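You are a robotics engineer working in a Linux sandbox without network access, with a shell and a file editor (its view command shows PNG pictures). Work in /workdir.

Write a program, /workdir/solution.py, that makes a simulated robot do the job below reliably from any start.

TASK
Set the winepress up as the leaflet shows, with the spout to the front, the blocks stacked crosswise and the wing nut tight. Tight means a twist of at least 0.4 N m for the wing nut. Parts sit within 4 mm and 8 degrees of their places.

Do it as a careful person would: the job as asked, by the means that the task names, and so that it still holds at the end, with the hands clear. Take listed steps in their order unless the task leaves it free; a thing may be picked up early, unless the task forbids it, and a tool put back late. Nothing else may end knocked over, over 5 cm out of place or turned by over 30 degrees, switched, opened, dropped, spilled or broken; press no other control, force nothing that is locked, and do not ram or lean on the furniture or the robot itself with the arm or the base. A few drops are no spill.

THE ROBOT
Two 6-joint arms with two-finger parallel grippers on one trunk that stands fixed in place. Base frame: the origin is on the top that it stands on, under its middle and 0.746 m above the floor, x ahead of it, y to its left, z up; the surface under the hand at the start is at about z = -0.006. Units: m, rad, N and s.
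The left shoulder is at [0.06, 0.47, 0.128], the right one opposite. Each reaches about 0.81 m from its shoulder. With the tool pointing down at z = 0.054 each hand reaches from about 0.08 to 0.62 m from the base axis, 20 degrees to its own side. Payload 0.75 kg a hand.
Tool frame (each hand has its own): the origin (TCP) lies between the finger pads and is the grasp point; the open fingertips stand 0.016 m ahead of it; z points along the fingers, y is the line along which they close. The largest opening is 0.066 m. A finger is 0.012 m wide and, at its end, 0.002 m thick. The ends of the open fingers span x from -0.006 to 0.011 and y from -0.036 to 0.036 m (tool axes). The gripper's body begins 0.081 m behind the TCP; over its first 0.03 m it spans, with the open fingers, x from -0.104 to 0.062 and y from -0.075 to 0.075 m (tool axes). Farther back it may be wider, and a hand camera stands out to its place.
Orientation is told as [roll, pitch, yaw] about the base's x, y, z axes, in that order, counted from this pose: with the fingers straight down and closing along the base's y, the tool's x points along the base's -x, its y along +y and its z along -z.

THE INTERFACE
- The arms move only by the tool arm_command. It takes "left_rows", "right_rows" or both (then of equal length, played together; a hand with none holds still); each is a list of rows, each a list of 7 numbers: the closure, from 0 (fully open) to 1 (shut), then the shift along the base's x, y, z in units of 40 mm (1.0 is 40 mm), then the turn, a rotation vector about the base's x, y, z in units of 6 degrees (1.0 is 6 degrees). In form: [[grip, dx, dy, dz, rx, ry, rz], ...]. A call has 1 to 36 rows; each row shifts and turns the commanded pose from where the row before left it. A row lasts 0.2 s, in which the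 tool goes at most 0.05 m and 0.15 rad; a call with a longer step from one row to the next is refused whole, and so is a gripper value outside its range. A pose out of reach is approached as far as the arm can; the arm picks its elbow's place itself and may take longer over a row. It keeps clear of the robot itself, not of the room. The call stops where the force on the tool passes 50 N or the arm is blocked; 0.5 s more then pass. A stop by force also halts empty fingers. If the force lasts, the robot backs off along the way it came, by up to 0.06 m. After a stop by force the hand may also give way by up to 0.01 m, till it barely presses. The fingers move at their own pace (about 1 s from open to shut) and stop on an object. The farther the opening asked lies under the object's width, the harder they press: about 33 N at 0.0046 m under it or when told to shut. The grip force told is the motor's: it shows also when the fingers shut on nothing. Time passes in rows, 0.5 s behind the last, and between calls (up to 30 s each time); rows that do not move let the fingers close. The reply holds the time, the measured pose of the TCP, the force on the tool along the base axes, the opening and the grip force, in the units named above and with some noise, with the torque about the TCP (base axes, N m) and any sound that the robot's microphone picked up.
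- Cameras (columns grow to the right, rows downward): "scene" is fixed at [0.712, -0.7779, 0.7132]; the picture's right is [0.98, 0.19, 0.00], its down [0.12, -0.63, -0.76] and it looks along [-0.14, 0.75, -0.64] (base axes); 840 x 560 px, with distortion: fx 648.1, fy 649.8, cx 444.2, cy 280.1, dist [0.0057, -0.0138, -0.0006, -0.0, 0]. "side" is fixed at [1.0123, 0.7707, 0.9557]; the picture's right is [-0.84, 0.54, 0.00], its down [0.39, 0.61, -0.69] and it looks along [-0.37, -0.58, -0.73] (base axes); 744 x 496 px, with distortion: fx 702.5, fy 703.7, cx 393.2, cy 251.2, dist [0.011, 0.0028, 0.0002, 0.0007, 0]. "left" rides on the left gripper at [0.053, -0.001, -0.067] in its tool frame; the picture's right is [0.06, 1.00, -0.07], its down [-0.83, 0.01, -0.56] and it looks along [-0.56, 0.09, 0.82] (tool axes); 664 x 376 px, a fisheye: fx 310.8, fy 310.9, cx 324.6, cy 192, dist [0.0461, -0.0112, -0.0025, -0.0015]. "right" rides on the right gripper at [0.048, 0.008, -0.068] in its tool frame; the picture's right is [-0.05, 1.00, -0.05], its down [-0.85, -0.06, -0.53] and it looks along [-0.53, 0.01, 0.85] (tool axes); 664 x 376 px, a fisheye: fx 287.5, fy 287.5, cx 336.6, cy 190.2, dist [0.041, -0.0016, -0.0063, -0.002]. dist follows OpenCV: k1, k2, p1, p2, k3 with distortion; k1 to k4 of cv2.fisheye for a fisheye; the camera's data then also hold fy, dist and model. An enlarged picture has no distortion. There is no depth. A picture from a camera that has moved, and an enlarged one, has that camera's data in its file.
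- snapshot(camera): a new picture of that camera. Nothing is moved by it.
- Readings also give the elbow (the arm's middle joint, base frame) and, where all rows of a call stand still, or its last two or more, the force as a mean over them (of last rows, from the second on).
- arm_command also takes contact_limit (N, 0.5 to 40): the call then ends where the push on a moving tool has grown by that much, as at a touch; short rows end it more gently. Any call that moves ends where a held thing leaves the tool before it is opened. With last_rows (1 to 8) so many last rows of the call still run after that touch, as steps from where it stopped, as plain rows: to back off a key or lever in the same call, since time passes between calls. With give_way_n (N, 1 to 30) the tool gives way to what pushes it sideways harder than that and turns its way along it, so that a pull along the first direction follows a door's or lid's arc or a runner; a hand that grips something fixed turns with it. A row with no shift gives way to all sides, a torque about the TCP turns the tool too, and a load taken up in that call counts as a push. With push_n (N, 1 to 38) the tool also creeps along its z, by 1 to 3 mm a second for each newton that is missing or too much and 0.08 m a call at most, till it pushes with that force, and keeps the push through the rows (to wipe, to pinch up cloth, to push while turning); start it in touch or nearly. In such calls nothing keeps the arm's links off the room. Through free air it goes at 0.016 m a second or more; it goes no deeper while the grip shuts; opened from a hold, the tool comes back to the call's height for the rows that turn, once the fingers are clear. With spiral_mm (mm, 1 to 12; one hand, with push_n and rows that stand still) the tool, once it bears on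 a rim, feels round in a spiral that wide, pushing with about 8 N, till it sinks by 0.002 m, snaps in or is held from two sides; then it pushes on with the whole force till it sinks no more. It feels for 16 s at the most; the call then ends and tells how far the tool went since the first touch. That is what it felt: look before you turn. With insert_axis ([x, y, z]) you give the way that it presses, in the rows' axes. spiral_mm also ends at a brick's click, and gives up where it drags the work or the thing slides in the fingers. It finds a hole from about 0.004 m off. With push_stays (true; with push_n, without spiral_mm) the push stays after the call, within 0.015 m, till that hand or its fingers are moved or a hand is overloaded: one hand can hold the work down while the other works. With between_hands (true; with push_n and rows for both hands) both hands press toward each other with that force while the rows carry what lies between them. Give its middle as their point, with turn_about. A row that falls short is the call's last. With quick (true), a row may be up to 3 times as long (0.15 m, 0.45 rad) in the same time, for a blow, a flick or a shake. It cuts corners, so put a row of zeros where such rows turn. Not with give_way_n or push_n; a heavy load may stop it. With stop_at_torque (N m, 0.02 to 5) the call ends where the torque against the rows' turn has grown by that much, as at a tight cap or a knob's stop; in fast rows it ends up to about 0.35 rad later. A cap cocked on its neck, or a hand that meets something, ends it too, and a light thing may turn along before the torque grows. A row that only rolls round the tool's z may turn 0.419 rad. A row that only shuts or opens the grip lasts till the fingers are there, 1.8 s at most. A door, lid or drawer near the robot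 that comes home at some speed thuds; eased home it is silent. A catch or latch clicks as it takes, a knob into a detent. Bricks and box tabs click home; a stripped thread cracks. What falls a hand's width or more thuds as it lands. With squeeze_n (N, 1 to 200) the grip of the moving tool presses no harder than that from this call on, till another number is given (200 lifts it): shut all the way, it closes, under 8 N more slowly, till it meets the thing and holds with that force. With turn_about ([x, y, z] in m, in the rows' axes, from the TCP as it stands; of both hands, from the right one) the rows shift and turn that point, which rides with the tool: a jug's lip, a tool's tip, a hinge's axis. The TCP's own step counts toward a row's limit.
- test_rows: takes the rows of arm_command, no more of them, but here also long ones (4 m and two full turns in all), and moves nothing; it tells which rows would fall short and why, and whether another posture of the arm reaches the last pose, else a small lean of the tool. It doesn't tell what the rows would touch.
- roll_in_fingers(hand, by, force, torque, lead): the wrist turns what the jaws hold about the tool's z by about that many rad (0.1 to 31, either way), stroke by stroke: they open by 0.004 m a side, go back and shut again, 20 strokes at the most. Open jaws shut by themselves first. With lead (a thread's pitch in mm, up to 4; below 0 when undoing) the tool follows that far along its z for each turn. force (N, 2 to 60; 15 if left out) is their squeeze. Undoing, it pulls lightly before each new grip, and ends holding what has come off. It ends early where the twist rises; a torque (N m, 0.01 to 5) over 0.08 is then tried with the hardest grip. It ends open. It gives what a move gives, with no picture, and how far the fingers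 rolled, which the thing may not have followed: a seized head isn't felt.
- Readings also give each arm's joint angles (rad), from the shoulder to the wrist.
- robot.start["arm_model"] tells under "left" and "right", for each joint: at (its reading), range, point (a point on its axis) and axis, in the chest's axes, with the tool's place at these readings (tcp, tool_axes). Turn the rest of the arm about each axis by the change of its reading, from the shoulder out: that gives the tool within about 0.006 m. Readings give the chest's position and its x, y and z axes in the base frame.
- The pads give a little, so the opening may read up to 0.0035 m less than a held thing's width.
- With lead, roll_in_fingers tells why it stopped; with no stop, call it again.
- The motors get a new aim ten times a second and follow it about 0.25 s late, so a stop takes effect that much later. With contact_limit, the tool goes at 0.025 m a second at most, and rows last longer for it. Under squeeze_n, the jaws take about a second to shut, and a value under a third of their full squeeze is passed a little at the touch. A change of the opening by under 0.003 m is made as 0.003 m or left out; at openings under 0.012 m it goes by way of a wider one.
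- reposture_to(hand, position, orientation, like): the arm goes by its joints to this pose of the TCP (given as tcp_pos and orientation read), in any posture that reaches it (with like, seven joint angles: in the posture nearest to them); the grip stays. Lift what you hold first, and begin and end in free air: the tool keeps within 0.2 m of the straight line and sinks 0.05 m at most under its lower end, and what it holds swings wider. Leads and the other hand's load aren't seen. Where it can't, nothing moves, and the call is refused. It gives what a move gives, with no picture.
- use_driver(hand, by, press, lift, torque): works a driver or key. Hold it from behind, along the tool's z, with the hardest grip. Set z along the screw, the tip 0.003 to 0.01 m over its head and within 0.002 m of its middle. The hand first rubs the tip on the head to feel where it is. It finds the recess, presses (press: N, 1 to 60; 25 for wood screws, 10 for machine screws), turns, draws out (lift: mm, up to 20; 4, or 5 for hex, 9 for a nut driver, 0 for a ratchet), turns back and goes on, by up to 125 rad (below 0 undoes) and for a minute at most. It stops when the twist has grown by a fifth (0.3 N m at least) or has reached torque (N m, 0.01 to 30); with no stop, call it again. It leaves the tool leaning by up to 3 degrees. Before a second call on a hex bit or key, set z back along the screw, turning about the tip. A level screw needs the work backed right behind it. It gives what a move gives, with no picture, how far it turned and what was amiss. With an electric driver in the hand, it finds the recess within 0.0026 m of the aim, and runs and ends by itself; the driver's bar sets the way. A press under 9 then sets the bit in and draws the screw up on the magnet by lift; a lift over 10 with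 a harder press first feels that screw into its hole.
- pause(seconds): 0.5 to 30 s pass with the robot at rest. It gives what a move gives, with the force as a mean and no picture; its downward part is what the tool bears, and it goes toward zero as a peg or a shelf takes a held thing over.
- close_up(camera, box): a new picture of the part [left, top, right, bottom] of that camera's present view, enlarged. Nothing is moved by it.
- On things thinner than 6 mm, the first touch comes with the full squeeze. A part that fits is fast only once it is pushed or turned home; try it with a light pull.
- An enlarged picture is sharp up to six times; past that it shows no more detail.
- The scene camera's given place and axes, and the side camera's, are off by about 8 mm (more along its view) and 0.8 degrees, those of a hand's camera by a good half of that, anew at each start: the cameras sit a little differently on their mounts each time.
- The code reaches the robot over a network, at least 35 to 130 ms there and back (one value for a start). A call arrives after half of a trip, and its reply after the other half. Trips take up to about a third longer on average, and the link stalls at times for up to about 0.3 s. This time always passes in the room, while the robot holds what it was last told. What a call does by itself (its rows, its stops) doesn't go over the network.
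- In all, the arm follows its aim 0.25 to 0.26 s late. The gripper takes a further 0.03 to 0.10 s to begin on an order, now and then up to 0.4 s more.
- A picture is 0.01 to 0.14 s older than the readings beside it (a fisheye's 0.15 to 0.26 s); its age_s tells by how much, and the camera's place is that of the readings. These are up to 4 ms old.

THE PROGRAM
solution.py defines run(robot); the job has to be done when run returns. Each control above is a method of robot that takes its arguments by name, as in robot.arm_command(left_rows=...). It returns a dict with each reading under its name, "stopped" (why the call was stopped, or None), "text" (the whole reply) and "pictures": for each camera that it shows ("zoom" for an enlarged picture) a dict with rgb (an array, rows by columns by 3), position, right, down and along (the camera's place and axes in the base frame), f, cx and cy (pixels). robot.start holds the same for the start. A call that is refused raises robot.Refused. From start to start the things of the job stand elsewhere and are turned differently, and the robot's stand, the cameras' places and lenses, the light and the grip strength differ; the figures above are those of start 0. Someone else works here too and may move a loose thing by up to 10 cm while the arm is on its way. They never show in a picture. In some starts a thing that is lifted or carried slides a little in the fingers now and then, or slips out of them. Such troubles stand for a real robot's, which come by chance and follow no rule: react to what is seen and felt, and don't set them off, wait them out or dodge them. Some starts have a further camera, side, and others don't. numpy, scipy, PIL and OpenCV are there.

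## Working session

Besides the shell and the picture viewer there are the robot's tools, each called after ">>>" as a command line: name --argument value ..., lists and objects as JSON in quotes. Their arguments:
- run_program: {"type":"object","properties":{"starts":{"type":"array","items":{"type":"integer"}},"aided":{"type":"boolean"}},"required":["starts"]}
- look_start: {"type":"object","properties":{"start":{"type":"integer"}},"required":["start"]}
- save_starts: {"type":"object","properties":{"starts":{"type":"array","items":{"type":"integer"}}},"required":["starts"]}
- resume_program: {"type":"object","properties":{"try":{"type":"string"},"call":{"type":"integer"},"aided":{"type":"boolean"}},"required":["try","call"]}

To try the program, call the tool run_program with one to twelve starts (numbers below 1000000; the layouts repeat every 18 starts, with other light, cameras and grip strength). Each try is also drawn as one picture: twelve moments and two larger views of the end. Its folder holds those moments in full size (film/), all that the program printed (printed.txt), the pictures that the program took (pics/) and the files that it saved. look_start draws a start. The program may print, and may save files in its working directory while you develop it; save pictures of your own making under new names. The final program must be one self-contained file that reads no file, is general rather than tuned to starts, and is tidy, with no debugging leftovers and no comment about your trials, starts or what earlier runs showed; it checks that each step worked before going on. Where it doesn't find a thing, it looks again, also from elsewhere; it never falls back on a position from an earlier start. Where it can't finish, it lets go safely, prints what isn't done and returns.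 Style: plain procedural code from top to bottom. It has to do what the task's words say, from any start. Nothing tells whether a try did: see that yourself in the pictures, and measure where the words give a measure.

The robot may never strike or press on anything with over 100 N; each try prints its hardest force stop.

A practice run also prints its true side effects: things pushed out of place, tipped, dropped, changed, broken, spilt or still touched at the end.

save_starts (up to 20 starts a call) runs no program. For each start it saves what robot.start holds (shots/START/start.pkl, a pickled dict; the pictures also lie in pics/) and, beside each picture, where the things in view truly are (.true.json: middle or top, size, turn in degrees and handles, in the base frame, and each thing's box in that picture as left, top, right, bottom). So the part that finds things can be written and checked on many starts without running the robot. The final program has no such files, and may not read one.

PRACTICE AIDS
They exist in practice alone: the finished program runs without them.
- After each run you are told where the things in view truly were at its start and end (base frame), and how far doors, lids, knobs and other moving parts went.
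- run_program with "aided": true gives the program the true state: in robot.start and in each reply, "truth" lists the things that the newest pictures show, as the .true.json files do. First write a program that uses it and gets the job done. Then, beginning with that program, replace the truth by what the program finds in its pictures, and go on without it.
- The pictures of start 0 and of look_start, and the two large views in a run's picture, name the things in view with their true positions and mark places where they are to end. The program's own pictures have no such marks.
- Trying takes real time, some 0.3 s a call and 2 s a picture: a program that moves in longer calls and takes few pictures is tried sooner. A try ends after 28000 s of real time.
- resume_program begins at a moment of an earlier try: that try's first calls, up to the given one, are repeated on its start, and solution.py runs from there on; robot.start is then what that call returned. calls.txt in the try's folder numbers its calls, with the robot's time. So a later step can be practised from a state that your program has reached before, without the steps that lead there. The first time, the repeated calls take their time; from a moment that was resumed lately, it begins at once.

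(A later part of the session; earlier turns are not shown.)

```bash
cd /workdir && export OMP_NUM_THREADS=1 OPENBLAS_NUM_THREADS=1; python3 dev/judge.py 047; python3 tmp/t45.py q 047; python3 tmp/t44.py 047; grep -E "WIND|Mishap|STOPPED" runs/047_start1819/log.txt | sed 's/pa(.*//' | cut -c1-200
```

```text
047_start1804 OK  pa 1.2 ba 1.4 mo 1.9 mo 3.4 lo 2.7 lo 1.5 up 1.5 up 2.7 pl 1.6 nu 0.6 gap 0.2 3592s
047_start1819 OK  pa 1.4 ba 2.0 mo 2.8 mo 1.9 lo 2.0/4 lo 2.1/2 up 2.2/3 up 0.9/3 pl 1.5 nu 0.6 gap 0.2 4270s
047_start1848 OK  pa 2.7/2 ba 1.4/2 mo 3.0 mo 2.8 lo 1.7 lo 1.7 up 1.2 up 2.3 pl 1.9 nu 0.4 gap -0.2 3634s
047_start65 OK  pa 1.0 ba 1.2 mo 0.8 mo 1.9 lo 2.6/3 lo 0.6 up 1.7/3 up 3.6/3 pl 1.2 nu 0.2 gap -0.0 3300s
047_start68 OK  pa 1.2 ba 0.5 mo 1.3 mo 1.6 lo 0.6 lo 1.8 up 0.5 up 0.7 pl 0.5 nu 1.0 gap -0.1 3312s
047_start73 OK  pa 1.0 ba 1.9 mo 1.6 mo 1.3 lo 1.9 lo 0.6 up 0.2 up 1.1 pl 1.2 nu 0.6 gap 0.2 3428s
29 rms [0.9 1.1 1.9 0.2 0.1 0.3 0.3 0.4 0.5 0.9 0.9 0.9 0. ] others>1.3: 0 err>2: 3
047_start1804  0.4 0.4 0.7 0.8 | 0.5 0.3 1.1 0.6 | 0.5 0.3 1.1 0.7 | 0.4 1.0 0.6 1.4 | true 1.5 2.7 1.5 2.7 [2, 3, 2, 2]
047_start1819  1.0 0.7 1.0 0.7 | 1.2 1.7 0.8 1.1 | 1.2 1.4 0.7 1.0 | 1.4 1.8 1.3 0.6 | true 2.1 2.0 2.2 0.9 [1, 2, 2, 2]
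047_start1848  1.0 0.7 0.7 1.1 | 0.9 1.1 1.0 0.7 | 0.9 1.1 1.0 0.7 | 0.5 1.9 0.4 1.0 | true 1.6 1.6 1.0 2.2 [1, 2, 2, 2]
047_start65    0.7 1.1 0.5 0.3 | 0.6 1.2 0.8 0.4 | 1.3 0.4 1.4 0.4 | 1.8 0.7 1.2 1.0 | true 2.6 0.5 1.7 3.6 [1, 1, 1, 1]
047_start68    1.2 0.2 0.9 0.9 | 1.2 0.2 0.9 0.7 | 1.1 0.3 0.9 0.7 | 1.2 0.4 0.6 0.8 | true 1.7 0.5 0.6 0.3 [2, 2, 2, 2]
047_start73    0.1 0.7 0.5 1.3 | 0.9 1.0 0.9 0.9 | 0.9 1.0 1.0 0.8 | 0.5 1.0 1.3 0.3 | true 0.6 1.9 1.1 0.2 [1, 2, 2, 2]
c686 t1147 STOPPED stopped in row 5 (left hand): the held thing left the tool; the commanded pose is now the measured one
c686 t1150 PRINT Mishap: the left arm stopped: stopped in row 5 (left hand): the held thing left the tool; the commanded pose is now the measured one.
c801 t1310 WIND left 23 0 gap 9.8 yaw 30 [(0.213, -150.0, 0)] [([0.447, 0.014], 95.0, 0)] 
c825 t1348 WIND left -5 6 -3 4 1 0 5 6 5 5 9 37 0 gap 9.1 yaw -129 [(0.212, 51.0, 0)] [([0.447, 0.014], 95.0, 0)] 
c836 t1370 WIND left 1 23 0 gap 9.1 yaw -148 [(0.212, 31.0, 0)] [([0.447, 0.014], 95.0, 0)] 
c856 t1402 WIND left 12 11 6 1 3 1 -2 -4 0 13 18 47 0 gap 8.3 yaw 66 [(0.211, -114.0, 0)] [([0.454, 0.018], 90.0, 0)] 
c867 t1425 WIND left -3 24 0 gap 8.3 yaw 47 [(0.211, -133.0, 0)] [([0.455, 0.019], 90.0, 0)] 
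c892 t1464 WIND left 3 17 7 0 5 4 -2 1 -2 8 -1 11 1 20 0 gap 7.4 yaw -143 [(0.21, 37.0, 0)] [([0.456, 0.019], 89.0, 0)] 
c914 t1504 WIND left 11 7 3 7 -1 7 -1 3 -3 2 15 16 -2 0 gap 6.6 yaw 36 [(0.21, -145.0, 0)] [([0.459, 0.021], 87.0, 0)] 
c935 t1542 WIND left 9 8 -1 6 -5 1 -2 -4 8 9 10 21 0 gap 5.8 yaw -121 [(0.209, 58.0, 0)] [([0.464, 0.024], 84.0, 0)] 
c949 t1569 WIND left 6 58 0 gap 5.9 yaw -140 [(0.209, 40.0, 0)] [([0.465, 0.024], 83.0, 0)] 
c959 t1584 WIND left 22 0 gap 5.9 yaw -146 [(0.209, 34.0, 0)] [([0.465, 0.024], 83.0, 0)] 
c983 t1621 WIND left 8 2 2 12 -1 -5 -7 1 6 7 19 36 0 gap 5.1 yaw 56 [(0.208, -124.0, 0)] [([0.466, 0.025], 82.0, 0)] 
c994 t1644 WIND left 2 31 0 gap 5.1 yaw 37 [(0.208, -143.0, 0)] [([0.469, 0.026], 81.0, 0)] 
c1004 t1659 WIND left 21 0 gap 5.1 yaw 30 [(0.208, -151.0, 0)] [([0.469, 0.026], 81.0, 0)] 
c1025 t1692 WIND left 3 -1 7 -3 -2 0 4 1 10 12 33 0 gap 4.4 yaw -111 [(0.207, 69.0, 0)] [([0.473, 0.028], 78.0, 0)] 
c1049 t1736 WIND left -1 13 9 5 15 3 2 -6 5 10 2 7 16 17 40 0 gap 3.5 yaw 46 [(0.207, -134.0, 0)] [([0.477, 0.029], 76.0, 0)] 
c1064 t1763 WIND left 9 22 0 gap 3.5 yaw 25 [(0.206, -155.0, 0)] [([0.477, 0.029], 76.0, 0)] 
c1085 t1796 WIND left -4 9 3 -2 -5 -7 3 -1 9 11 21 0 gap 2.9 yaw -118 [(0.206, 61.0, 0)] [([0.477, 0.029], 76.0, 0)] 
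c1095 t1817 WIND left -0 20 0 gap 2.8 yaw -141 [(0.206, 39.0, 0)] [([0.477, 0.03], 75.0, 0)] 
c1105 t1833 WIND left 21 0 gap 2.9 yaw -146 [(0.206, 33.0, 0)] [([0.477, 0.03], 75.0, 0)] 
c1116 t1850 WIND left -6 4 27 0 gap 2.7 yaw -179 [(0.206, 1.0, 0)] [([0.477, 0.03], 75.0, 0)] 
c1134 t1878 WIND left 2 10 8 2 -2 7 -1 -4 36 0 gap 2.1 yaw 67 [(0.205, -113.0, 0)] [([0.478, 0.03], 75.0, 0)] 
c1157 t1919 WIND left -2 19 10 2 13 -5 2 1 6 -3 6 -1 15 25 0 gap 1.2 yaw -121 [(0.204, 59.0, 0)] [([0.478, 0.03], 75.0, 0)] 
c1168 t1942 WIND left -4 31 0 gap 1.1 yaw -141 [(0.204, 39.0, 0)] [([0.48, 0.031], 74.0, 0)] 
c1211 t1987 WIND left 6 9 0 9 -5 -0 0 -2 -10 6 -2 1 gap 0.9 yaw 158 [(0.204, -22.0, 0)] [([0.48, 0.031], 74.0, 0)] 
c1229 t2015 WIND left -4 4 -3 -1 13 3 7 33 0 gap 0.4 yaw 56 [(0.204, -125.0, 0)] [([0.481, 0.031], 73.0, 0)] 
c1274 t2068 WIND left 5 -1 -8 -3 2 -5 -2 -8 -1 -3 -4 1 gap 0.2 yaw -2 [(0.203, 178.0, 0)] [([0.481, 0.031], 73.0, 0)] 
c1293 t2098 WIND left 8 5 6 -3 7 4 11 3 30 0 gap -0.4 yaw -117 [(0.203, 62.0, 0)] [([0.481, 0.031], 73.0, 0)] 
c1336 t2146 WIND left 78 30 15 15 9 13 18 31 35 45 -5 1 gap -0.5 yaw -172 [(0.203, 7.0, 0)] [([0.484, 0.032], 70.0, 0)] 
c1345 t2161 WIND left 47 0 gap -0.5 yaw -176 [(0.203, 4.0, 0)] [([0.484, 0.032], 70.0, 0)] 
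c1369 t2187 WIND left 5 27 37 27 49 1 gap -0.5 yaw 166 [(0.203, -14.0, 0)] [([0.49, 0.039], 63.0, 0)] 
c1390 t2212 WIND left -5 38 32 37 1 gap -0.5 yaw 154 [(0.203, -26.0, 0)] [([0.495, 0.048], 54.0, 0)] 
```

```bash
cd /workdir && export OMP_NUM_THREADS=1 OPENBLAS_NUM_THREADS=1 && grep -E "SITS|STEP|FORCED|Mishap|MISPL|JUMP" runs/047_start65/log.txt | sed -n '/STEP lower/,$p' | cut -c1-170; python3 dev/trace.py 047_start65 560 1200 | sed 's/pa(.*ba([^)]*)//; s/nu(.*//' | awk '{k=$0; sub(/^[0-9]+ [a-z]+ /,"",k); if(k!=p) print; p=k}' | cut -c1-200 | tail -32
```

```text
c307 t505 STEP lower
c346 t566 SITS True block 3 [-0.   0.7 -0.  -0.2 -0.7 -0.8] | block 3 true [  0.2  21.9 122.7] y180 t0 err [0.1 0.1 0.5] y0 t1
c382 t624 SITS True block 2 [ 1.2 -0.1  0.1 -0.1 -0.7 -0.1] | block 2 true [  0.7 -22.4 122.7] y1 t0 err [-0.1 -0.3  0.7] y-0 t1
c382 t624 SITS True block 3 [-0.   0.6  0.1 -0.2 -0.7 -0.7] | block 3 true [  0.2  21.9 122.7] y180 t0 err [0.  0.1 0.7] y0 t1
c382 t624 STEP upper
c417 t673 SITS True block 4 [ 0.2 -0.3 -0.1  0.3 -0.2 -0.5] | block 4 true [ 20.4   0.5 142.7] y-90 t0 err [ 0.9 -0.3  0.3] y1 t0
c428 t689 PRINT Mishap: the block is not where it was.
c442 t708 MISPLACED [] pa(-1,-1 y-0) ba(-1,-0 y-1) mo(-0,-1 y-0) mo(-0,1 y180) bl(1,-22 y1) bl(0,22 y180) bl(20,0 y-90)
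c442 t708 STEP upper
c475 t766 SITS True block 1 [-0.2  0.1 -0.1  0.5 -0.2 -0.3] | block 1 true [-22.    0.5 142.7] y-89 t0 err [ 0.2 -0.6  0.3] y-0 t1
c475 t766 SITS True block 4 [ 0.1 -0.5  0.   0.2 -0.1 -0.3] | block 4 true [ 20.4   0.5 142.7] y-90 t0 err [ 0.8 -0.3  0.4] y1 t0
c475 t766 STEP plate
c509 t816 SITS True plate [ 0.8  0.5 -0.3 -0.   0.1  0.1] | plate true [  0.1  -0.9 162.2] y-138 t0 err [0.7 0.3 0.3] y-87 t0
c509 t816 STEP nut
c554 t883 SITS True nut [-0.1 -0.1 -1.5 -0.3 -0.4 -0.6] | nut true [ -0.2   0.1 192.8] y149 t0 err [0.1 0.  0.6] y0 t0
c554 t883 FORCED block 3 3
c677 t1129 SITS True block 3 [-0.4 -0.  -0.1 -0.2 -0.6  0.1] | block 3 true [ -0.8  21.7 122.7] y-179 t0 err [0.3 0.5 0.7] y0 t1
c677 t1129 SITS True block 2 [ 1.3 -0.4  0.  -0.1 -0.6  0.1] | block 2 true [ -0.3 -22.7 122.7] y1 t0 err [ 0.6 -0.2  0.6] y0 t1
c712 t1183 SITS True block 1 [-1.5 -0.3 -0.1  0.4 -0.2 -0.2] | block 1 true [ 21.1   1.7 142.7] y-89 t0 err [-0.1  0.1  0.4] y-0 t0
c744 t1232 SITS True block 4 [-0.6 -0.1 -0.   0.1 -0.  -0.6] | block 4 true [-22.    0.5 142.7] y-90 t0 err [ 0.1 -0.3  0.4] y0 t0
c744 t1232 SITS True block 1 [-1.5 -0.3  0.   0.2 -0.1 -0.2] | block 1 true [ 21.1   1.7 142.7] y-89 t0 err [-0.2  0.   0.5] y-0 t0
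c777 t1279 SITS True plate [ 0.6 -0.6 -0.3 -0.1  0.1 -0.3] | plate true [ -0.9  -1.1 162.2] y-138 t0 err [0.5 0.4 0.4] y-87 t0
c811 t1331 SITS True nut [ 0.1  0.1 -1.6  0.  -0.1 -0.4] | nut true [ -0.2   0.1 192.8] y135 t0 err [ 0.3 -0.1  0.7] y-0 t0
c811 t1331 STEP tighten
c1108 t1827 MISPLACED [] pa(-1,-1 y-0) ba(-1,-0 y-1) mo(-0,1 y179) mo(0,1 y-1) bl(-1,-22 y-1) bl(1,24 y177) bl(-23,3 y-93) bl(21,2 y-93) pl(-0,1 y-141) nu(-0,0 y33)
675 right st [436.  33.] 75  mo(-0,-1,94 y-0) mo(-0,1,94 y180) bl(-0,-23,123 y1) bl(-1,22,123 y-179)
696 left st [436.  33.] 75  mo(-0,-1,94 y-0) mo(-0,1,94 y180) bl(-0,-23,123 y1) bl(-1,22,123 y-179) bl(29,-0,168 y-89)
701 left st [436.  33.] 75  mo(-0,-1,94 y-0) mo(-0,1,94 y180) bl(-0,-23,123 y1) bl(-1,22,123 y-179) bl(21,1,151 y-89)
705 left st [436.  33.] 75  mo(-0,-1,94 y-0) mo(-0,1,94 y180) bl(-0,-23,123 y1) bl(-1,22,123 y-179) bl(20,1,145 y-89)
710 left st [436.  33.] 75  mo(-0,-1,94 y-0) mo(-0,1,94 y180) bl(-0,-23,123 y1) bl(-1,22,123 y-179) bl(21,2,143 y-89)
725 left st [436.  33.] 75  mo(-0,-1,94 y-0) mo(-0,1,94 y180) bl(-0,-23,123 y1) bl(-1,22,123 y-179) bl(21,2,143 y-89) bl(-33,-2,166 y-89)
732 left st [436.  33.] 75  mo(-0,-1,94 y-0) mo(-0,1,94 y180) bl(-0,-23,123 y1) bl(-1,22,123 y-179) bl(21,2,143 y-89) bl(-22,-0,150 y-89)
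736 left st [436.  33.] 75  mo(-0,-1,94 y-0) mo(-0,1,94 y180) bl(-0,-23,123 y1) bl(-1,22,123 y-179) bl(21,2,143 y-89) bl(-24,-1,149 y-89)
742 left st [436.  33.] 75  mo(-0,-1,94 y-0) mo(-0,1,94 y180) bl(-0,-23,123 y1) bl(-1,22,123 y-179) bl(-22,1,143 y-90) bl(21,2,143 y-89)
757 left st [436.  33.] 75  mo(-0,-1,94 y-0) mo(-0,1,94 y180) bl(-0,-23,123 y1) bl(-1,22,123 y-179) bl(-22,1,143 y-90) bl(21,2,143 y-89) pl(-1,-3,230 y-138)
762 left st [436.  33.] 75  mo(-0,-1,94 y-0) mo(-0,1,94 y180) bl(-0,-23,123 y1) bl(-1,22,123 y-179) bl(-22,1,143 y-90) bl(21,2,143 y-89) pl(-1,-0,217 y-137)
766 left st [436.  33.] 75  mo(-0,-1,94 y-0) mo(-0,1,94 y180) bl(-0,-23,123 y1) bl(-1,22,123 y-179) bl(-22,1,143 y-90) bl(21,2,143 y-89) pl(1,1,202 y-138)
769 left st [436.  33.] 75  mo(-0,-1,94 y-0) mo(-0,1,94 y180) bl(-0,-23,123 y1) bl(-1,22,123 y-179) bl(-22,1,143 y-90) bl(21,2,143 y-89) pl(-0,1,164 y-138)
775 left st [436.  33.] 75  mo(-0,-1,94 y-0) mo(-0,1,94 y180) bl(-0,-23,123 y1) bl(-1,22,123 y-179) bl(-22,1,143 y-90) bl(20,1,143 y-89) pl(-1,-1,163 y-138)
793 right st [436.  33.] 75  mo(-0,-1,94 y-0) mo(-0,1,94 y180) bl(-0,-23,123 y1) bl(-1,22,123 y-179) bl(-22,1,143 y-90) bl(20,1,143 y-89) pl(-1,-1,163 y-138) 
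866 left st [436.  33.] 75  mo(-0,-1,94 y-0) mo(-0,1,94 y180) bl(-0,-23,123 y1) bl(-1,22,123 y-179) bl(-22,1,143 y-90) bl(21,2,143 y-89) pl(-1,-1,163 y-138) 
888 left st [436.  33.] 75  mo(-0,-1,94 y-0) mo(0,0,94 y180) bl(-0,-23,123 y1) bl(-1,22,123 y-179) bl(-22,1,143 y-90) bl(21,2,143 y-89) pl(-1,-1,163 y-138) 
955 left st [436.  33.] 75  mo(-0,-1,94 y-0) mo(0,0,94 y180) bl(-0,-24,123 y1) bl(-1,22,123 y-179) bl(-22,-0,143 y-90) bl(21,2,143 y-89) pl(-1,-1,163 y-138) 
1062 left st [436.  33.] 75  mo(-0,-1,94 y-0) mo(0,0,94 y180) bl(-0,-23,123 y1) bl(-1,22,123 y-179) bl(-22,1,143 y-90) bl(21,2,143 y-90) pl(-1,-1,163 y-138) 
1072 left st [436.  33.] 75  mo(-0,-1,94 y-0) mo(0,0,94 y180) bl(-0,-23,123 y1) bl(0,22,123 y180) bl(-22,1,143 y-90) bl(21,2,143 y-90) pl(0,-1,163 y-138) 
1076 scene st [436.  33.] 75  mo(-0,-1,94 y-0) mo(0,0,94 y180) bl(-0,-23,123 y1) bl(0,22,123 y180) bl(-22,1,143 y-90) bl(21,2,143 y-90) pl(0,-1,163 y-139) 
1078 left st [436.  33.] 75  mo(-0,-1,94 y-0) mo(0,0,94 y180) bl(-0,-23,123 y-0) bl(0,22,123 y180) bl(-22,1,143 y-91) bl(21,2,143 y-90) pl(0,-1,163 y-139) 
1081 left st [436.  33.] 75  mo(-0,-1,94 y-0) mo(-0,1,94 y180) bl(-0,-23,123 y-0) bl(-0,23,123 y180) bl(-22,1,143 y-91) bl(21,2,143 y-90) pl(-0,0,163 y-139) 
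1084 left st [436.  33.] 75  mo(-0,-1,94 y-0) mo(-0,1,94 y180) bl(-0,-23,123 y-0) bl(-0,23,123 y179) bl(-22,2,143 y-91) bl(21,2,143 y-91) pl(-0,0,163 y-139) 
1087 left st [436.  33.] 75  mo(-0,-1,94 y-0) mo(-0,1,94 y180) bl(-0,-23,123 y-0) bl(-0,23,123 y179) bl(-22,2,143 y-92) bl(21,2,143 y-91) pl(-0,0,163 y-140) 
1090 left st [437.  33.] 75  mo(-1,1,94 y-1) mo(-0,1,94 y180) bl(-1,-22,123 y-0) bl(-0,23,123 y178) bl(-23,2,143 y-92) bl(21,2,143 y-92) pl(-1,1,163 y-140) 
1091 scene st [437.  33.] 75  mo(-1,1,94 y-1) mo(-0,2,94 y180) bl(-1,-22,123 y-0) bl(-0,23,123 y178) bl(-23,2,143 y-92) bl(21,2,143 y-92) pl(-1,1,163 y-140) 
1093 left st [437.  33.] 75  mo(-1,1,94 y-1) mo(-0,2,94 y179) bl(-1,-22,123 y-1) bl(-0,24,123 y178) bl(-23,2,143 y-92) bl(21,3,143 y-92) pl(-0,1,163 y-141) 
1094 scene st [437.  33.] 75  mo(-1,1,94 y-1) mo(-0,2,94 y179) bl(-1,-22,123 y-1) bl(-0,24,123 y178) bl(-23,2,143 y-93) bl(21,3,143 y-92) pl(-0,1,163 y-141) 
1096 left st [437.  33.] 75  mo(-0,2,94 y179) mo(0,1,94 y-1) bl(-1,-22,123 y-1) bl(1,24,123 y177) bl(-23,3,143 y-93) bl(21,3,143 y-92) pl(-0,1,163 y-141) 
1097 scene st [437.  33.] 75  mo(-0,2,94 y179) mo(0,1,94 y-1) bl(-1,-22,123 y-1) bl(1,24,123 y177) bl(-23,3,143 y-93) bl(21,2,143 y-92) pl(-0,1,163 y-141) 
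1100 left st [437.  33.] 75  mo(-0,2,94 y179) mo(0,1,94 y-1) bl(-1,-22,123 y-1) bl(1,24,123 y177) bl(-23,3,143 y-93) bl(21,2,143 y-93) pl(-0,1,163 y-141) 
```

```bash
cd /workdir && export OMP_NUM_THREADS=1 OPENBLAS_NUM_THREADS=1 && sed -n '/^c1293 /,/^c1390 .*WIND/p' runs/047_start1819/log.txt | grep -E "glide|WIND" | cut -c1-100 | head -60; ls runs/047_start1819/p13*.png | tr '\n' ' ' | sed 's#runs/047_start1819/##g'; head -12 dev/show.py
```

```text
c1293 t2098 WIND left 8 5 6 -3 7 4 11 3 30 0 gap -0.4 yaw -117 [(0.203, 62.0, 0)] [([0.481, 0.031], 
c1295 t2108   glide left [ 0.3 -0.8  2.5 -0.2  0.  -0. ]
c1296 t2110   glide left [-2.2  1.7 -6.3  0.2  0.7  0.1]
c1297 t2111   glide left [ 1.3  1.   0.2 -0.1 -0.3  0.4]
c1298 t2113   glide left [ 1.3  0.6  0.8  0.1 -0.3 -0.1]
c1299 t2115   glide left [-2.5 -1.5  0.7 -2.4  1.9  1.9]
c1302 t2117   glide left [-2.  -2.   0.4 -0.6  0.7 -0.2]
c1305 t2120   glide left [-0.8 -2.   0.7 -0.3  0.2 -0.3]
c1308 t2123   glide left [-2.3 -1.7  0.3 -0.2  0.1 -0.1]
c1311 t2125   glide left [-2.2 -1.2  0.4 -0.6  0.  -0.4]
c1314 t2128   glide left [-2.1 -1.3  0.2 -0.2  0.3  0. ]
c1317 t2130   glide left [-2.  -0.9  0.3 -0.   0.6 -0. ]
c1320 t2133   glide left [-0.9 -0.1  0.5  0.   0.7  0.5]
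c1323 t2135   glide left [-0.4 -0.1  0.3 -0.7  0.3  0.7]
c1326 t2138   glide left [-0.   0.7  0.4 -0.3  0.7  0.2]
c1329 t2140   glide left [ 6.4  4.   6.3 -0.1 -1.2  0.1]
c1332 t2144   glide left [-0.1  0.7 -3.2  0.1 -0.2  0.2]
c1333 t2146   glide left [ 0.5 -1.6  4.3 -0.2 -0.1 -0. ]
c1336 t2146 WIND left 78 30 15 15 9 13 18 31 35 45 -5 1 gap -0.5 yaw -172 [(0.203, 7.0, 0)] [([0.484
c1338 t2152   glide left [-2.2  1.2 -2.6  0.2  0.1 -0.2]
c1339 t2154   glide left [-0.1 -0.   0.3  0.1  0.1  0.1]
c1340 t2156   glide left [-0.3 -0.6  3.3 -1.8  1.2  1.3]
c1341 t2158   glide left [-0.3  2.2 -7.2  1.4 -0.1 -1. ]
c1342 t2161   glide left [ 0.8 -1.8  2.9 -0.1 -0.1  0.4]
c1345 t2161 WIND left 47 0 gap -0.5 yaw -176 [(0.203, 4.0, 0)] [([0.484, 0.032], 70.0, 0)] pa(1,-0 y
c1347 t2166   glide left [-0.6 -0.3 -3.5  0.3  0.3 -0.2]
c1348 t2168   glide left [ 0.   1.  -1.8 -0.3  0.2  0.3]
c1349 t2169   glide left [ 0.5  0.4  1.2 -0.2 -0.1  0.1]
c1350 t2171   glide left [-1.4 -3.   1.3 -1.3  0.4 -0.1]
c1353 t2174   glide left [-1.8 -1.5  1.2 -0.6  0.4  0.6]
c1356 t2176   glide left [-0.8 -1.7  0.4 -0.3  0.1  0.4]
c1359 t2178   glide left [ 2.7  0.9  0.2  0.1 -0.2  0.5]
c1362 t2181   glide left [ 3.4  1.7 -0.4 -0.9 -0.1  0.9]
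c1365 t2185   glide left [-0.3  1.9  4.1  0.9 -0.6 -0.8]
c1366 t2187   glide left [ 0.5 -1.1 -0.2  0.4  0.  -0.1]
c1369 t2187 WIND left 5 27 37 27 49 1 gap -0.5 yaw 166 [(0.203, -14.0, 0)] [([0.49, 0.039], 63.0, 0)
c1371 t2192   glide left [-1.3 -0.4 -1.6 -0.1  0.  -0.1]
c1372 t2194   glide left [-0.3 -0.6  2.8 -0.7 -0.3  0.1]
c1373 t2195   glide left [-0.1  1.4 -0.7  0.   0.1  0.2]
c1374 t2197   glide left [-0.3 -1.9  1.1 -0.4  0.5 -0.3]
c1377 t2200   glide left [-0.9 -2.3  1.8 -1.1  0.3  0.9]
c1380 t2202   glide left [ 1.   0.7  1.8 -0.3  0.3  0.4]
c1383 t2205   glide left [ 2.6  3.   1.8 -0.3 -0.3  0.6]
c1386 t2209   glide left [-1.1  1.9 -1.4  1.6 -0.3 -0.6]
c1387 t2212   glide left [ 0.4 -0.2  1.7  0.  -0.1  0.3]
c1390 t2212 WIND left -5 38 32 37 1 gap -0.5 yaw 154 [(0.203, -26.0, 0)] [([0.495, 0.048], 54.0, 0)]
p1300.png p1301.png p1303.png p1304.png p1306.png p1307.png p1309.png p1310.png p1312.png p1313.png p1315.png p1316.png p1318.png p1319.png p1321.png p1322.png p1324.png p1325.png p1327.png p1328.png p1330.png p1331.png p1334.png p1335.png p1336.png p1343.png p1344.png p1345.png p1351.png p1352.png p1354.png p1355.png p1357.png p1358.png p1360.png p1361.png p1363.png p1364.png p1367.png p1368.png p1369.png p1375.png p1376.png p1378.png p1379.png p1381.png p1382.png p1384.png p1385.png p1388.png p1389.png p1390.png p1393.png p1395.png p1396.png p1397.png p1398.png exec(open('/workdir/dev/off.py').read())
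# show.py [raw] [cols=N] run call call ... run call ...
ims=[]; raw=0; cols=2; w=700
for a in sys.argv[1:]:
    if a in('raw','both'): raw=1+(a=='both')
    elif '=' in a: exec(a)
    elif '_' in a: r=a
    else:
        v=restore(r,int(a)); k=max(1,w/v['rgb'].shape[1])
        if raw: ims.append(v['rgb'][...,::-1])
        if raw!=1: print(r,a,v['camera'],fmt(learn(v))); ims.append(overlay(v,k=k))
sheet(ims,cols,w=w)
```

```bash
cd /workdir && export OMP_NUM_THREADS=1 OPENBLAS_NUM_THREADS=1 && python3 - <<'EOF'
import cv2,numpy as np
d='runs/047_start1819/p%04d.png'
rows=[]
for a,b in ((1300,1301),(1327,1328),(1330,1331),(1363,1364)):
    h=cv2.imread(d%a); s=cv2.imread(d%b)
    H,W=s.shape[:2]; s=s[int(H*.05):int(H*.5),int(W*.28):int(W*.72)]
    h=h[60:376,130:530]
    rows.append(np.vstack([cv2.resize(h,(480,380)),cv2.resize(s,(480,int(480*s.shape[0]/s.shape[1])))]))
cv2.imwrite('tmp/a.png',np.hstack(rows))
EOF
python3 tmp/t43.py 046 047 | cut -c1-220
```

```text
03 -6:-0/-0/2.0 28:2/-0/2.0 35:7/-0/2.0 62:10/-1/2.5 60:14/-1/3.3 85:17/-1/2.0 end:18/-1/2.0
04 -9:-0/-0/4.0 16:2/-0/4.0 15:8/-0/4.0 22:12/-0/4.0 36:17/-0/4.0 55:21/-0/4.3 49:26/-0/3.4 83:30/-0/3.4 end:29/-1/4.3
05 20:-0/-1/1.9 40:2/-1/2.0 64:7/-1/2.3 82:10/-1/1.8 end:10/-1/1.8
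19
48 3:-0/-0/2.4 41:2/-0/2.4 51:7/-0/2.4 53:12/-0/2.4 61:17/-0/2.4 85:22/-0/2.4 end:22/-0/2.4
23 -9:-0/-0/1.7 21:3/-0/2.0 26:8/-0/2.0 36:13/-0/2.0 43:17/1/2.0 53:22/1/2.2 67:27/2/2.0 76:32/2/2.0 95:37/3/2.0 end:37/3/2.0
04
19
48
65
68
73
```

View /workdir/tmp/a.png

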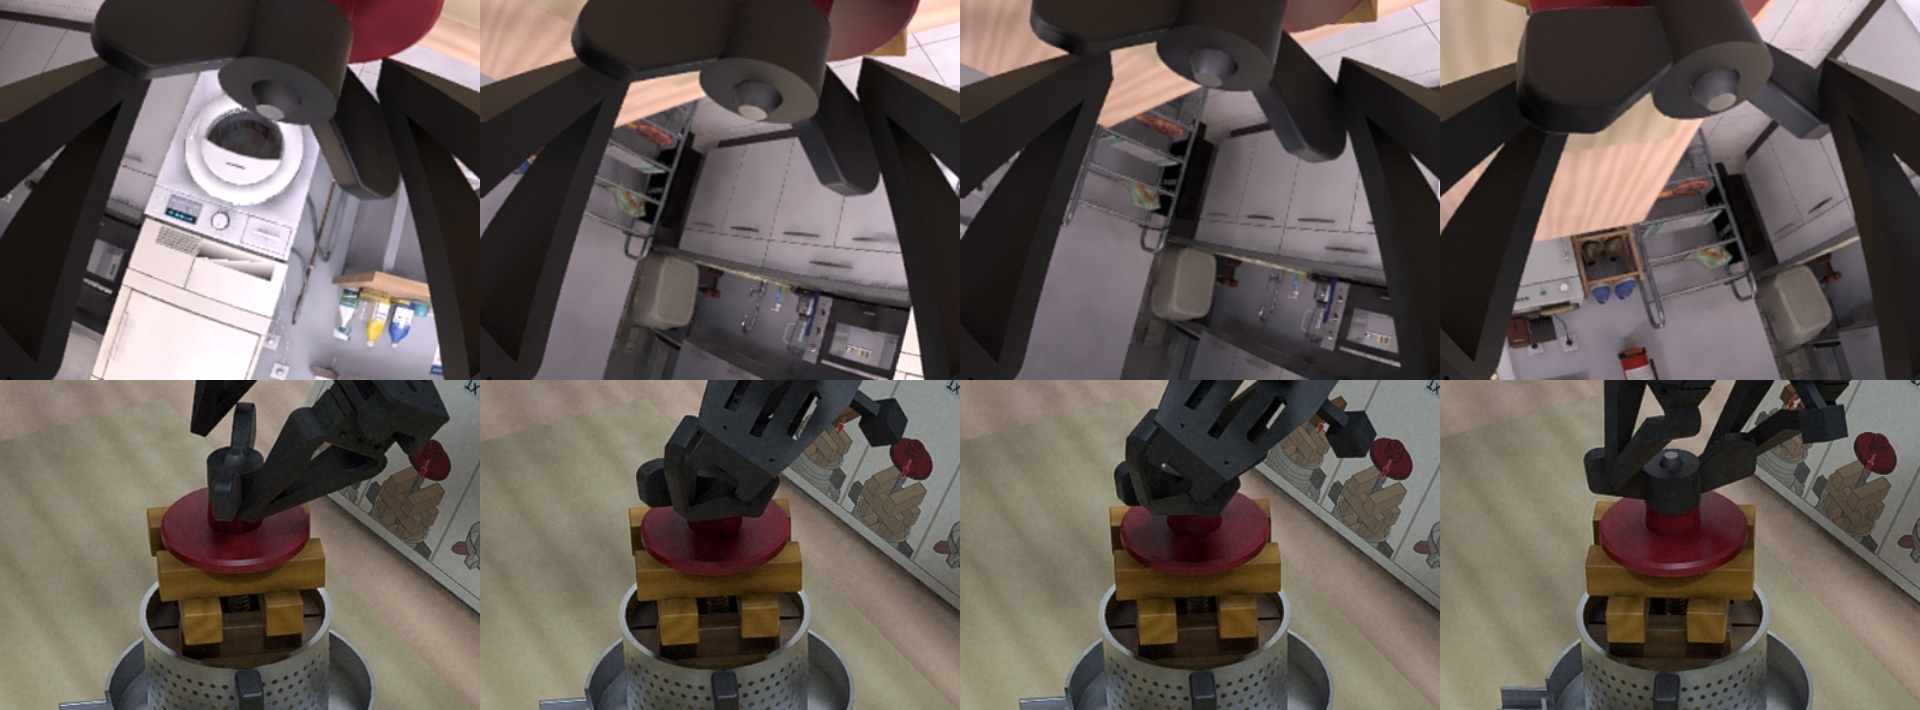

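```bash
cd /workdir && export OMP_NUM_THREADS=1 OPENBLAS_NUM_THREADS=1 && sed -n 1,52p src/b_shapes.py | cut -c1-220; sed -n 286,303p src/b_shapes.py; cat > tmp/t46.py <<'EOF'
exec(open('/workdir/dev/off.py').read())
for d in sorted(sum([glob.glob(f'runs/{a}*') for a in sys.argv[1:]],[])):
    L=[l for l in open(d+'/log.txt').read().split('\n') if 'WIND' in l]
    if not L: continue
    restore(d[5:],int(L[1].split()[0][1:])); h=L[0].split()[3]; p=over_nut(h,0); q=joints_for(h,p)
    false=sum(max(map(int,l.split(' gap ')[0].split()[4:-1]))>19 and float(l.split(' gap ')[1].split()[0])>0 for l in L)
    print(d[5:].ljust(14),h,'reach %.3f %.3f z %.3f s %.3f'%(reach_to(h,0),reach_to(other(h),0),p[2,3],scale()),'tilt',[round(np.arccos(-over_nut(k,0,s*DEG)[2,2])/DEG) for k in (h,other(h)) for s in(-25,0,25)],'read %.0f'%(np.arccos(-links(h,q)[2][2,2])/DEG),q,'false',false)
EOF
python3 tmp/t46.py 038 039 043 046 047
```

```text
def half_moon():
    rim, notch = np.arccos(1.2 / 47.9), np.arccos(1.2 / 7.9)
    outline = np.r_[swept((47.9, 0), np.linspace(-rim, rim, 25)), swept((7.9, 0), np.linspace(notch, -notch, 7))]
    return shape(prism(outline[:, :2], 0.5, 9.9), box(18.3, 31.9, -32.5, 32.5, 9.9, 29.7))


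def finger(side):
    """A shut finger in the tool's axes. Only the edges of its tapered end are fitted."""
    sections = []
    for x0, x1, outer, z in ((-1.5, 8.3, 1.67, 16.15), (-17.7, 17, 21.4, -28), (-21, 21, 25, -36),
                             (-24, 31, 26.5, -41), (-26, 34, 26.5, -50), (-20, 26, 26.5, -58), (-18, 24, 26.5, -72)):
        inner = 0.102 * (16.15 - z)
        sections.append([(x0, side * inner, z), (x1, side * inner, z), (x1, side * outer, z), (x0, side * outer, z)])
    pieces = [loft(low, high) for low, high in zip(sections, sections[1:])]
    return shape(*[(edges[edges[:, 0, 2] > -26], faces) for edges, faces in pieces], size=(3, 3, 3))


LEGS = np.array([90, 210, 330])
LEG = [(50, 15.6), (83.5, 1.3), (96.4, 1.3), (96.4, 3.3), (89.2, 15.8), (56, 31.3)]
WING = [(14, 4.7), (42.3, 12.8), (44.4, 16.8), (44.4, 30.1), (40.5, 33.5), (29.9, 33.5), (14, 20.6)]
SHAPES = {
    "stand": shape(lathe([(0, 25), (59.3, 25), (59.3, 33.3), (5.8, 33.3), (5.8, 210), (3.5, 214.2), (0, 214.2)]),
                   *[fin(LEG, 17, degrees) for degrees in LEGS]),
    "pan": shape(lathe([(72.4, 4), (72.4, 1.8), (75.1, 1.8), (77.8, 23.9), (75.2, 23.9)], gap=0.122),
                 lathe([(6.8, 1.8), (73.4, 1.8), (73.4, 4), (11.9, 4), (11.9, 24), (9.7, 28.2), (6.8, 28.2)]),
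                 box(-11.6, -9.1, -103.5, -76, 1.8, 16), box(9.1, 11.6, -103.5, -76, 1.8, 16), box(-9.1, 9.1, -103.5, -74, 1.8, 4)),
    "basket": shape(lathe([(13.2, 0), (51.6, 0), (53.2, 74.9), (49.7, 74.9), (49.7, 57), (13.2, 57)]),
                    box(52, 74.7, -6.1, 6.1, 54.8, 73.2), box(-74.7, -52, -6.1, 6.1, 54.8, 73.2)),
    "moon": half_moon(),
    "block": shape(box(-43.6, 43.6, -9.7, 9.7, 0.4, 19.5)),
    "plate": shape(lathe([(6.7, 0), (39.8, 0), (39.8, 4.5), (37.9, 6.9), (14, 6.9), (14, 22.8), (6.7, 22.8)])),
    "nut": shape(lathe([(5.9, 0.5), (14.7, 0.5), (14.7, 22.2), (5.9, 22.2)]), fin(WING, 9.3, 0), fin(WING, 9.3, 180)),
    "board": shape(box(-405, 405, -154, 154, -11.5, 0), size=(1, 2, 3), grain=0.01),
    "leaflet": shape(fin([(-96.5, 3.5), (-95.3, 2.8), (54.3, 263.3), (53.1, 264)], 420.5, 90), size=(3, 3, 3), grain=0.005),
    "finger-": finger(-1),
    "finger+": finger(1),
}
MOONS = ("moon 1", "moon 2")
BLOCKS = ("block 1", "block 2", "block 3", "block 4")
LOOSE_FITS = MOONS + BLOCKS
PARTS = ("pan", "basket", *LOOSE_FITS, "plate", "nut")
THINGS = ("board", "leaflet", "stand", *PARTS)
MASS = {"pan": 0.14, "basket": 0.6, "moon": 0.04, "block": 0.02, "plate": 0.2, "nut": 0.1, "stand": 0.0}
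SPINDLE_TOP = 0.2145
BOARD_SIZE = np.array([0.81, 0.308])


def kind(name):
    return name.split()[0]


# ---------------------------------------------------------------- the arms
HAND_BEADS = beads(((0, 0, -180), (0, 0, -150), 33, 2), ((-10, 0, -125), (-10, 0, -105), 28, 2), ((3, -62, -85), (3, 62, -85), 22, 9),
                   ((-8, -64, -89), (-8, 64, -89), 22, 2), ((14, -64, -89), (14, 64, -89), 22, 2),
                   ((-52, 0, -121), (-60, 0, -121), 14, 2), ((-76, -10, -120), (-76, 10, -120), 16, 2),
                   ((-95, -10, -108), (-95, 10, -108), 16, 2))
FINGER_BEADS = beads(((-10, 14, -32), (10, 14, -32), 10, 3), ((-15, 16, -48), (22, 16, -48), 12, 4), ((-7, 16, -64), (14, 16, -64), 12, 2))


def body(hand, joints, opening):
    """Centres and radii of balls that fill an arm, all but its fingertips, for one posture or for many."""
    upper, fore, _ = links(hand, joints + state["belief"][f"joints {hand}"])
    one_finger = FINGER_BEADS + [0, opening / 2, 0, 0]
    camera = [*apply(state["belief"][f"camera {hand}"], Z * -0.011), 0.0105]
    at_tool = np.vstack([HAND_BEADS, one_finger, one_finger * [1, -1, 1, 1], camera])
    groups = ((upper, UPPER_BEADS), (fore, FORE_BEADS), (tool(hand, joints), at_tool))
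    return (np.concatenate([apply(pose, balls[:, :3]) for pose, balls in groups], -2),
            np.concatenate([balls[:, 3] for _, balls in groups]))


038_start61    left reach 0.572 0.630 z 0.224 s 0.973 tilt [24, 22, 24, 41, 37, 41] read 24 [-0.88  0.52  0.89  0.02  1.31  0.03] false 0
038_start63    right reach 0.573 0.617 z 0.223 s 0.972 tilt [25, 23, 25, 37, 33, 37] read 24 [ 0.88  0.51  0.89 -0.01  1.31 -0.  ] false 1
038_start66    right reach 0.609 0.638 z 0.221 s 0.959 tilt [37, 33, 37, 43, 39, 43] read 31 [ 0.83  0.57  0.87 -0.01  1.16  0.  ] false 2
038_start67    left reach 0.584 0.673 z 0.224 s 0.966 tilt [27, 25, 27, 55, 49, 55] read 26 [-0.76  0.52  0.89 -0.06  1.29  0.07] false 0
038_start69    left reach 0.576 0.679 z 0.225 s 0.978 tilt [26, 23, 25, 57, 51, 57] read 25 [-0.78  0.53  0.87  0.01  1.31 -0.09] false 0
038_start70    right reach 0.564 0.634 z 0.220 s 0.957 tilt [21, 19, 21, 41, 37, 41] read 20 [0.85 0.53 0.86 0.02 1.4  0.01] false 0
039_start60    left reach 0.577 0.647 z 0.226 s 0.995 tilt [26, 24, 26, 46, 42, 46] read 27 [-0.87  0.52  0.88  0.07  1.28 -0.01] false 1
039_start62    left reach 0.582 0.615 z 0.222 s 0.982 tilt [26, 24, 26, 37, 33, 36] read 26 [-0.89  0.53  0.88  0.02  1.28 -0.02] false 1
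039_start64    left reach 0.575 0.681 z 0.224 s 0.986 tilt [27, 25, 27, 57, 51, 57] read 25 [-0.79  0.52  0.89  0.05  1.29  0.01] false 1
039_start65    left reach 0.577 0.623 z 0.218 s 0.987 tilt [24, 22, 24, 39, 35, 39] read 23 [-0.85  0.53  0.88 -0.05  1.34  0.01] false 0
039_start68    left reach 0.581 0.635 z 0.218 s 0.955 tilt [26, 24, 27, 42, 38, 42] read 22 [-0.81  0.55  0.87 -0.06  1.35  0.01] false 0
039_start71    left reach 0.582 0.634 z 0.228 s 0.991 tilt [28, 25, 28, 43, 39, 43] read 25 [-0.84  0.53  0.87 -0.02  1.31  0.01] false 1
043_start72    left reach 0.611 0.620 z 0.212 s 0.931 tilt [34, 31, 34, 36, 33, 36] read 30 [-0.85  0.58  0.87 -0.01  1.17  0.01] false 0
043_start73    left reach 0.610 0.636 z 0.219 s 0.944 tilt [35, 32, 35, 42, 38, 42] read 32 [-0.85  0.55  0.89  0.02  1.13 -0.03] false 0
043_start90    left reach 0.623 0.638 z 0.210 s 0.929 tilt [38, 34, 38, 40, 36, 40] read 33 [-0.82  0.6   0.86 -0.01  1.11  0.  ] false 0
046_start1803  right reach 0.580 0.588 z 0.225 s 1.002 tilt [29, 26, 29, 29, 26, 29] read 24 [ 0.94  0.55  0.86 -0.05  1.32 -0.05] false 0
046_start1804  left reach 0.581 0.662 z 0.222 s 0.976 tilt [26, 23, 26, 51, 45, 51] read 24 [-0.79  0.54  0.86 -0.03  1.32 -0.03] false 1
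046_start1805  left reach 0.605 0.621 z 0.225 s 0.971 tilt [36, 33, 36, 36, 33, 37] read 32 [-0.88  0.56  0.88  0.05  1.15  0.03] false 0
046_start1819  left reach 0.611 0.631 z 0.221 s 0.944 tilt [35, 32, 35, 42, 38, 42] read 32 [-0.85  0.55  0.89  0.02  1.14 -0.03] false 13
046_start1848  right reach 0.618 0.630 z 0.220 s 0.957 tilt [38, 34, 38, 41, 37, 41] read 32 [ 0.84  0.58  0.86 -0.02  1.14  0.01] false 0
046_start1923  left reach 0.583 0.674 z 0.225 s 0.979 tilt [28, 25, 28, 56, 50, 56] read 27 [-0.78  0.54  0.87  0.01  1.27 -0.08] false 0
047_start1804  left reach 0.581 0.661 z 0.222 s 0.976 tilt [26, 24, 26, 50, 45, 50] read 25 [-0.8   0.53  0.89 -0.03  1.29 -0.03] false 0
047_start1819  left reach 0.610 0.630 z 0.221 s 0.943 tilt [35, 31, 35, 42, 38, 42] read 31 [-0.85  0.56  0.86  0.02  1.17 -0.03] false 23
047_start1848  right reach 0.619 0.629 z 0.220 s 0.957 tilt [38, 35, 38, 41, 37, 41] read 33 [ 0.84  0.57  0.89 -0.02  1.11  0.01] false 0
047_start65    left reach 0.579 0.624 z 0.218 s 0.987 tilt [24, 22, 24, 39, 36, 39] read 23 [-0.84  0.54  0.87 -0.05  1.34  0.  ] false 0
047_start68    left reach 0.582 0.636 z 0.218 s 0.955 tilt [27, 24, 27, 42, 38, 42] read 22 [-0.81  0.55  0.86 -0.06  1.35  0.01] false 0
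047_start73    left reach 0.609 0.636 z 0.219 s 0.944 tilt [34, 31, 34, 42, 38, 42] read 31 [-0.85  0.56  0.87  0.02  1.16 -0.03] false 0
```

```bash
cd /workdir && export OMP_NUM_THREADS=1 OPENBLAS_NUM_THREADS=1 && cat > tmp/fork.py <<'EOF'
exec(open('/workdir/dev/off.py').read())
from scipy.spatial import ConvexHull
def poly(lo,hi,step=.6):
    lo,hi=np.array(lo,float),np.array(hi,float); E=[(a,b) for r in (lo,hi) for a,b in zip(r,np.roll(r,1,0))]+list(zip(lo,hi))
    P=np.vstack([np.linspace(a,b,int(norm(a-b)/step)+2) for a,b in E]); H=np.unique(ConvexHull(np.vstack([lo,hi])).equations.round(5),axis=0)
    return P.astype('f4'),H.astype('f4')
def fing(side,op):
    S=[[(x0,side*(.102*(16.15-z)+op/2),z),(x1,side*(.102*(16.15-z)+op/2),z),(x1,side*(o+op/2),z),(x0,side*(o+op/2),z)] for x0,x1,o,z in ((-1.5,8.3,1.67,16.15),(-17.7,17,21.4,-28))]
    return poly(*S)
def wing(s): return poly(*[[(x*s,y*s,z*s) for x,z in WING] for y in(-4.65,4.65)])
def pose(t,roll,a,h,s,b=0,x=-2): return frame((a,b,25*s+h))@pointing(0,t*DEG)@about(Z,roll*DEG)@frame(x*X)
REL=np.arange(-70,71,2.)
def blocked(T,side,op,s,roll):
    # wing azimuth (clockwise) = the finger's nominal one + REL
    FP,FH=fing(side,op); WP,WH=wing(s); az=(90*side-roll-REL)*DEG
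    M=inverse(about(Z,az))@T
    d1=(apply(M,FP).astype('f4')@WH[:,:3].T+WH[:,3]).max(-1).min(-1)
    d2=(apply(inverse(M),WP).astype('f4')@FH[:,:3].T+FH[:,3]).max(-1).min(-1)
    W=apply(T,FP); r=norm(W[:,:2])
    hub=np.maximum(r-14.7*s,W[:,2]-22.2*s).min(); plate=(W[:,2]+16*s).min()
    return np.minimum(d1,d2),hub,plate
if __name__=='__main__':
    ims=[]
    for t,a,h,op,b in eval(sys.argv[1]):
        rolls=np.arange(0,360,4.); R=[blocked(pose(t,r,a,h,.944,b),1,op,.944,r) for r in rolls]; R2=[blocked(pose(t,r,a,h,.944,b),-1,op,.944,r) for r in rolls]
        B=np.array([r[0] for r in R]).T<0; B2=np.array([r[0] for r in R2]).T<0
        im=np.full((*B.shape,3),255,np.uint8); im[B,0]=60; im[B,1]-=90; im[B2,2]=60; im[B2,1]-=90
        im=cv2.resize(im[::-1],(450,284),interpolation=0); im[142]=0; im[:,::112]=128
        cv2.putText(im,f't{t} a{a} h{h} op{op} b{b} hub {min(r[1] for r in R):.1f} pl {min(r[2] for r in R):.1f}',(3,275),0,.5,(0,0,0)); ims.append(im)
    sheet(ims,3,w=450)
EOF
python3 tmp/fork.py "[(0,0,0,60,0),(24,0,0,60,0),(32,0,0,60,0),(32,3,0,60,0),(32,-3,0,60,0),(32,-6,0,60,0),(32,0,0,66,0),(32,-4,0,66,0),(32,-4,4,66,0),(32,-4,4,60,0),(32,-8,4,50,0),(40,0,0,60,0)]"
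```

```text
(no output)
```

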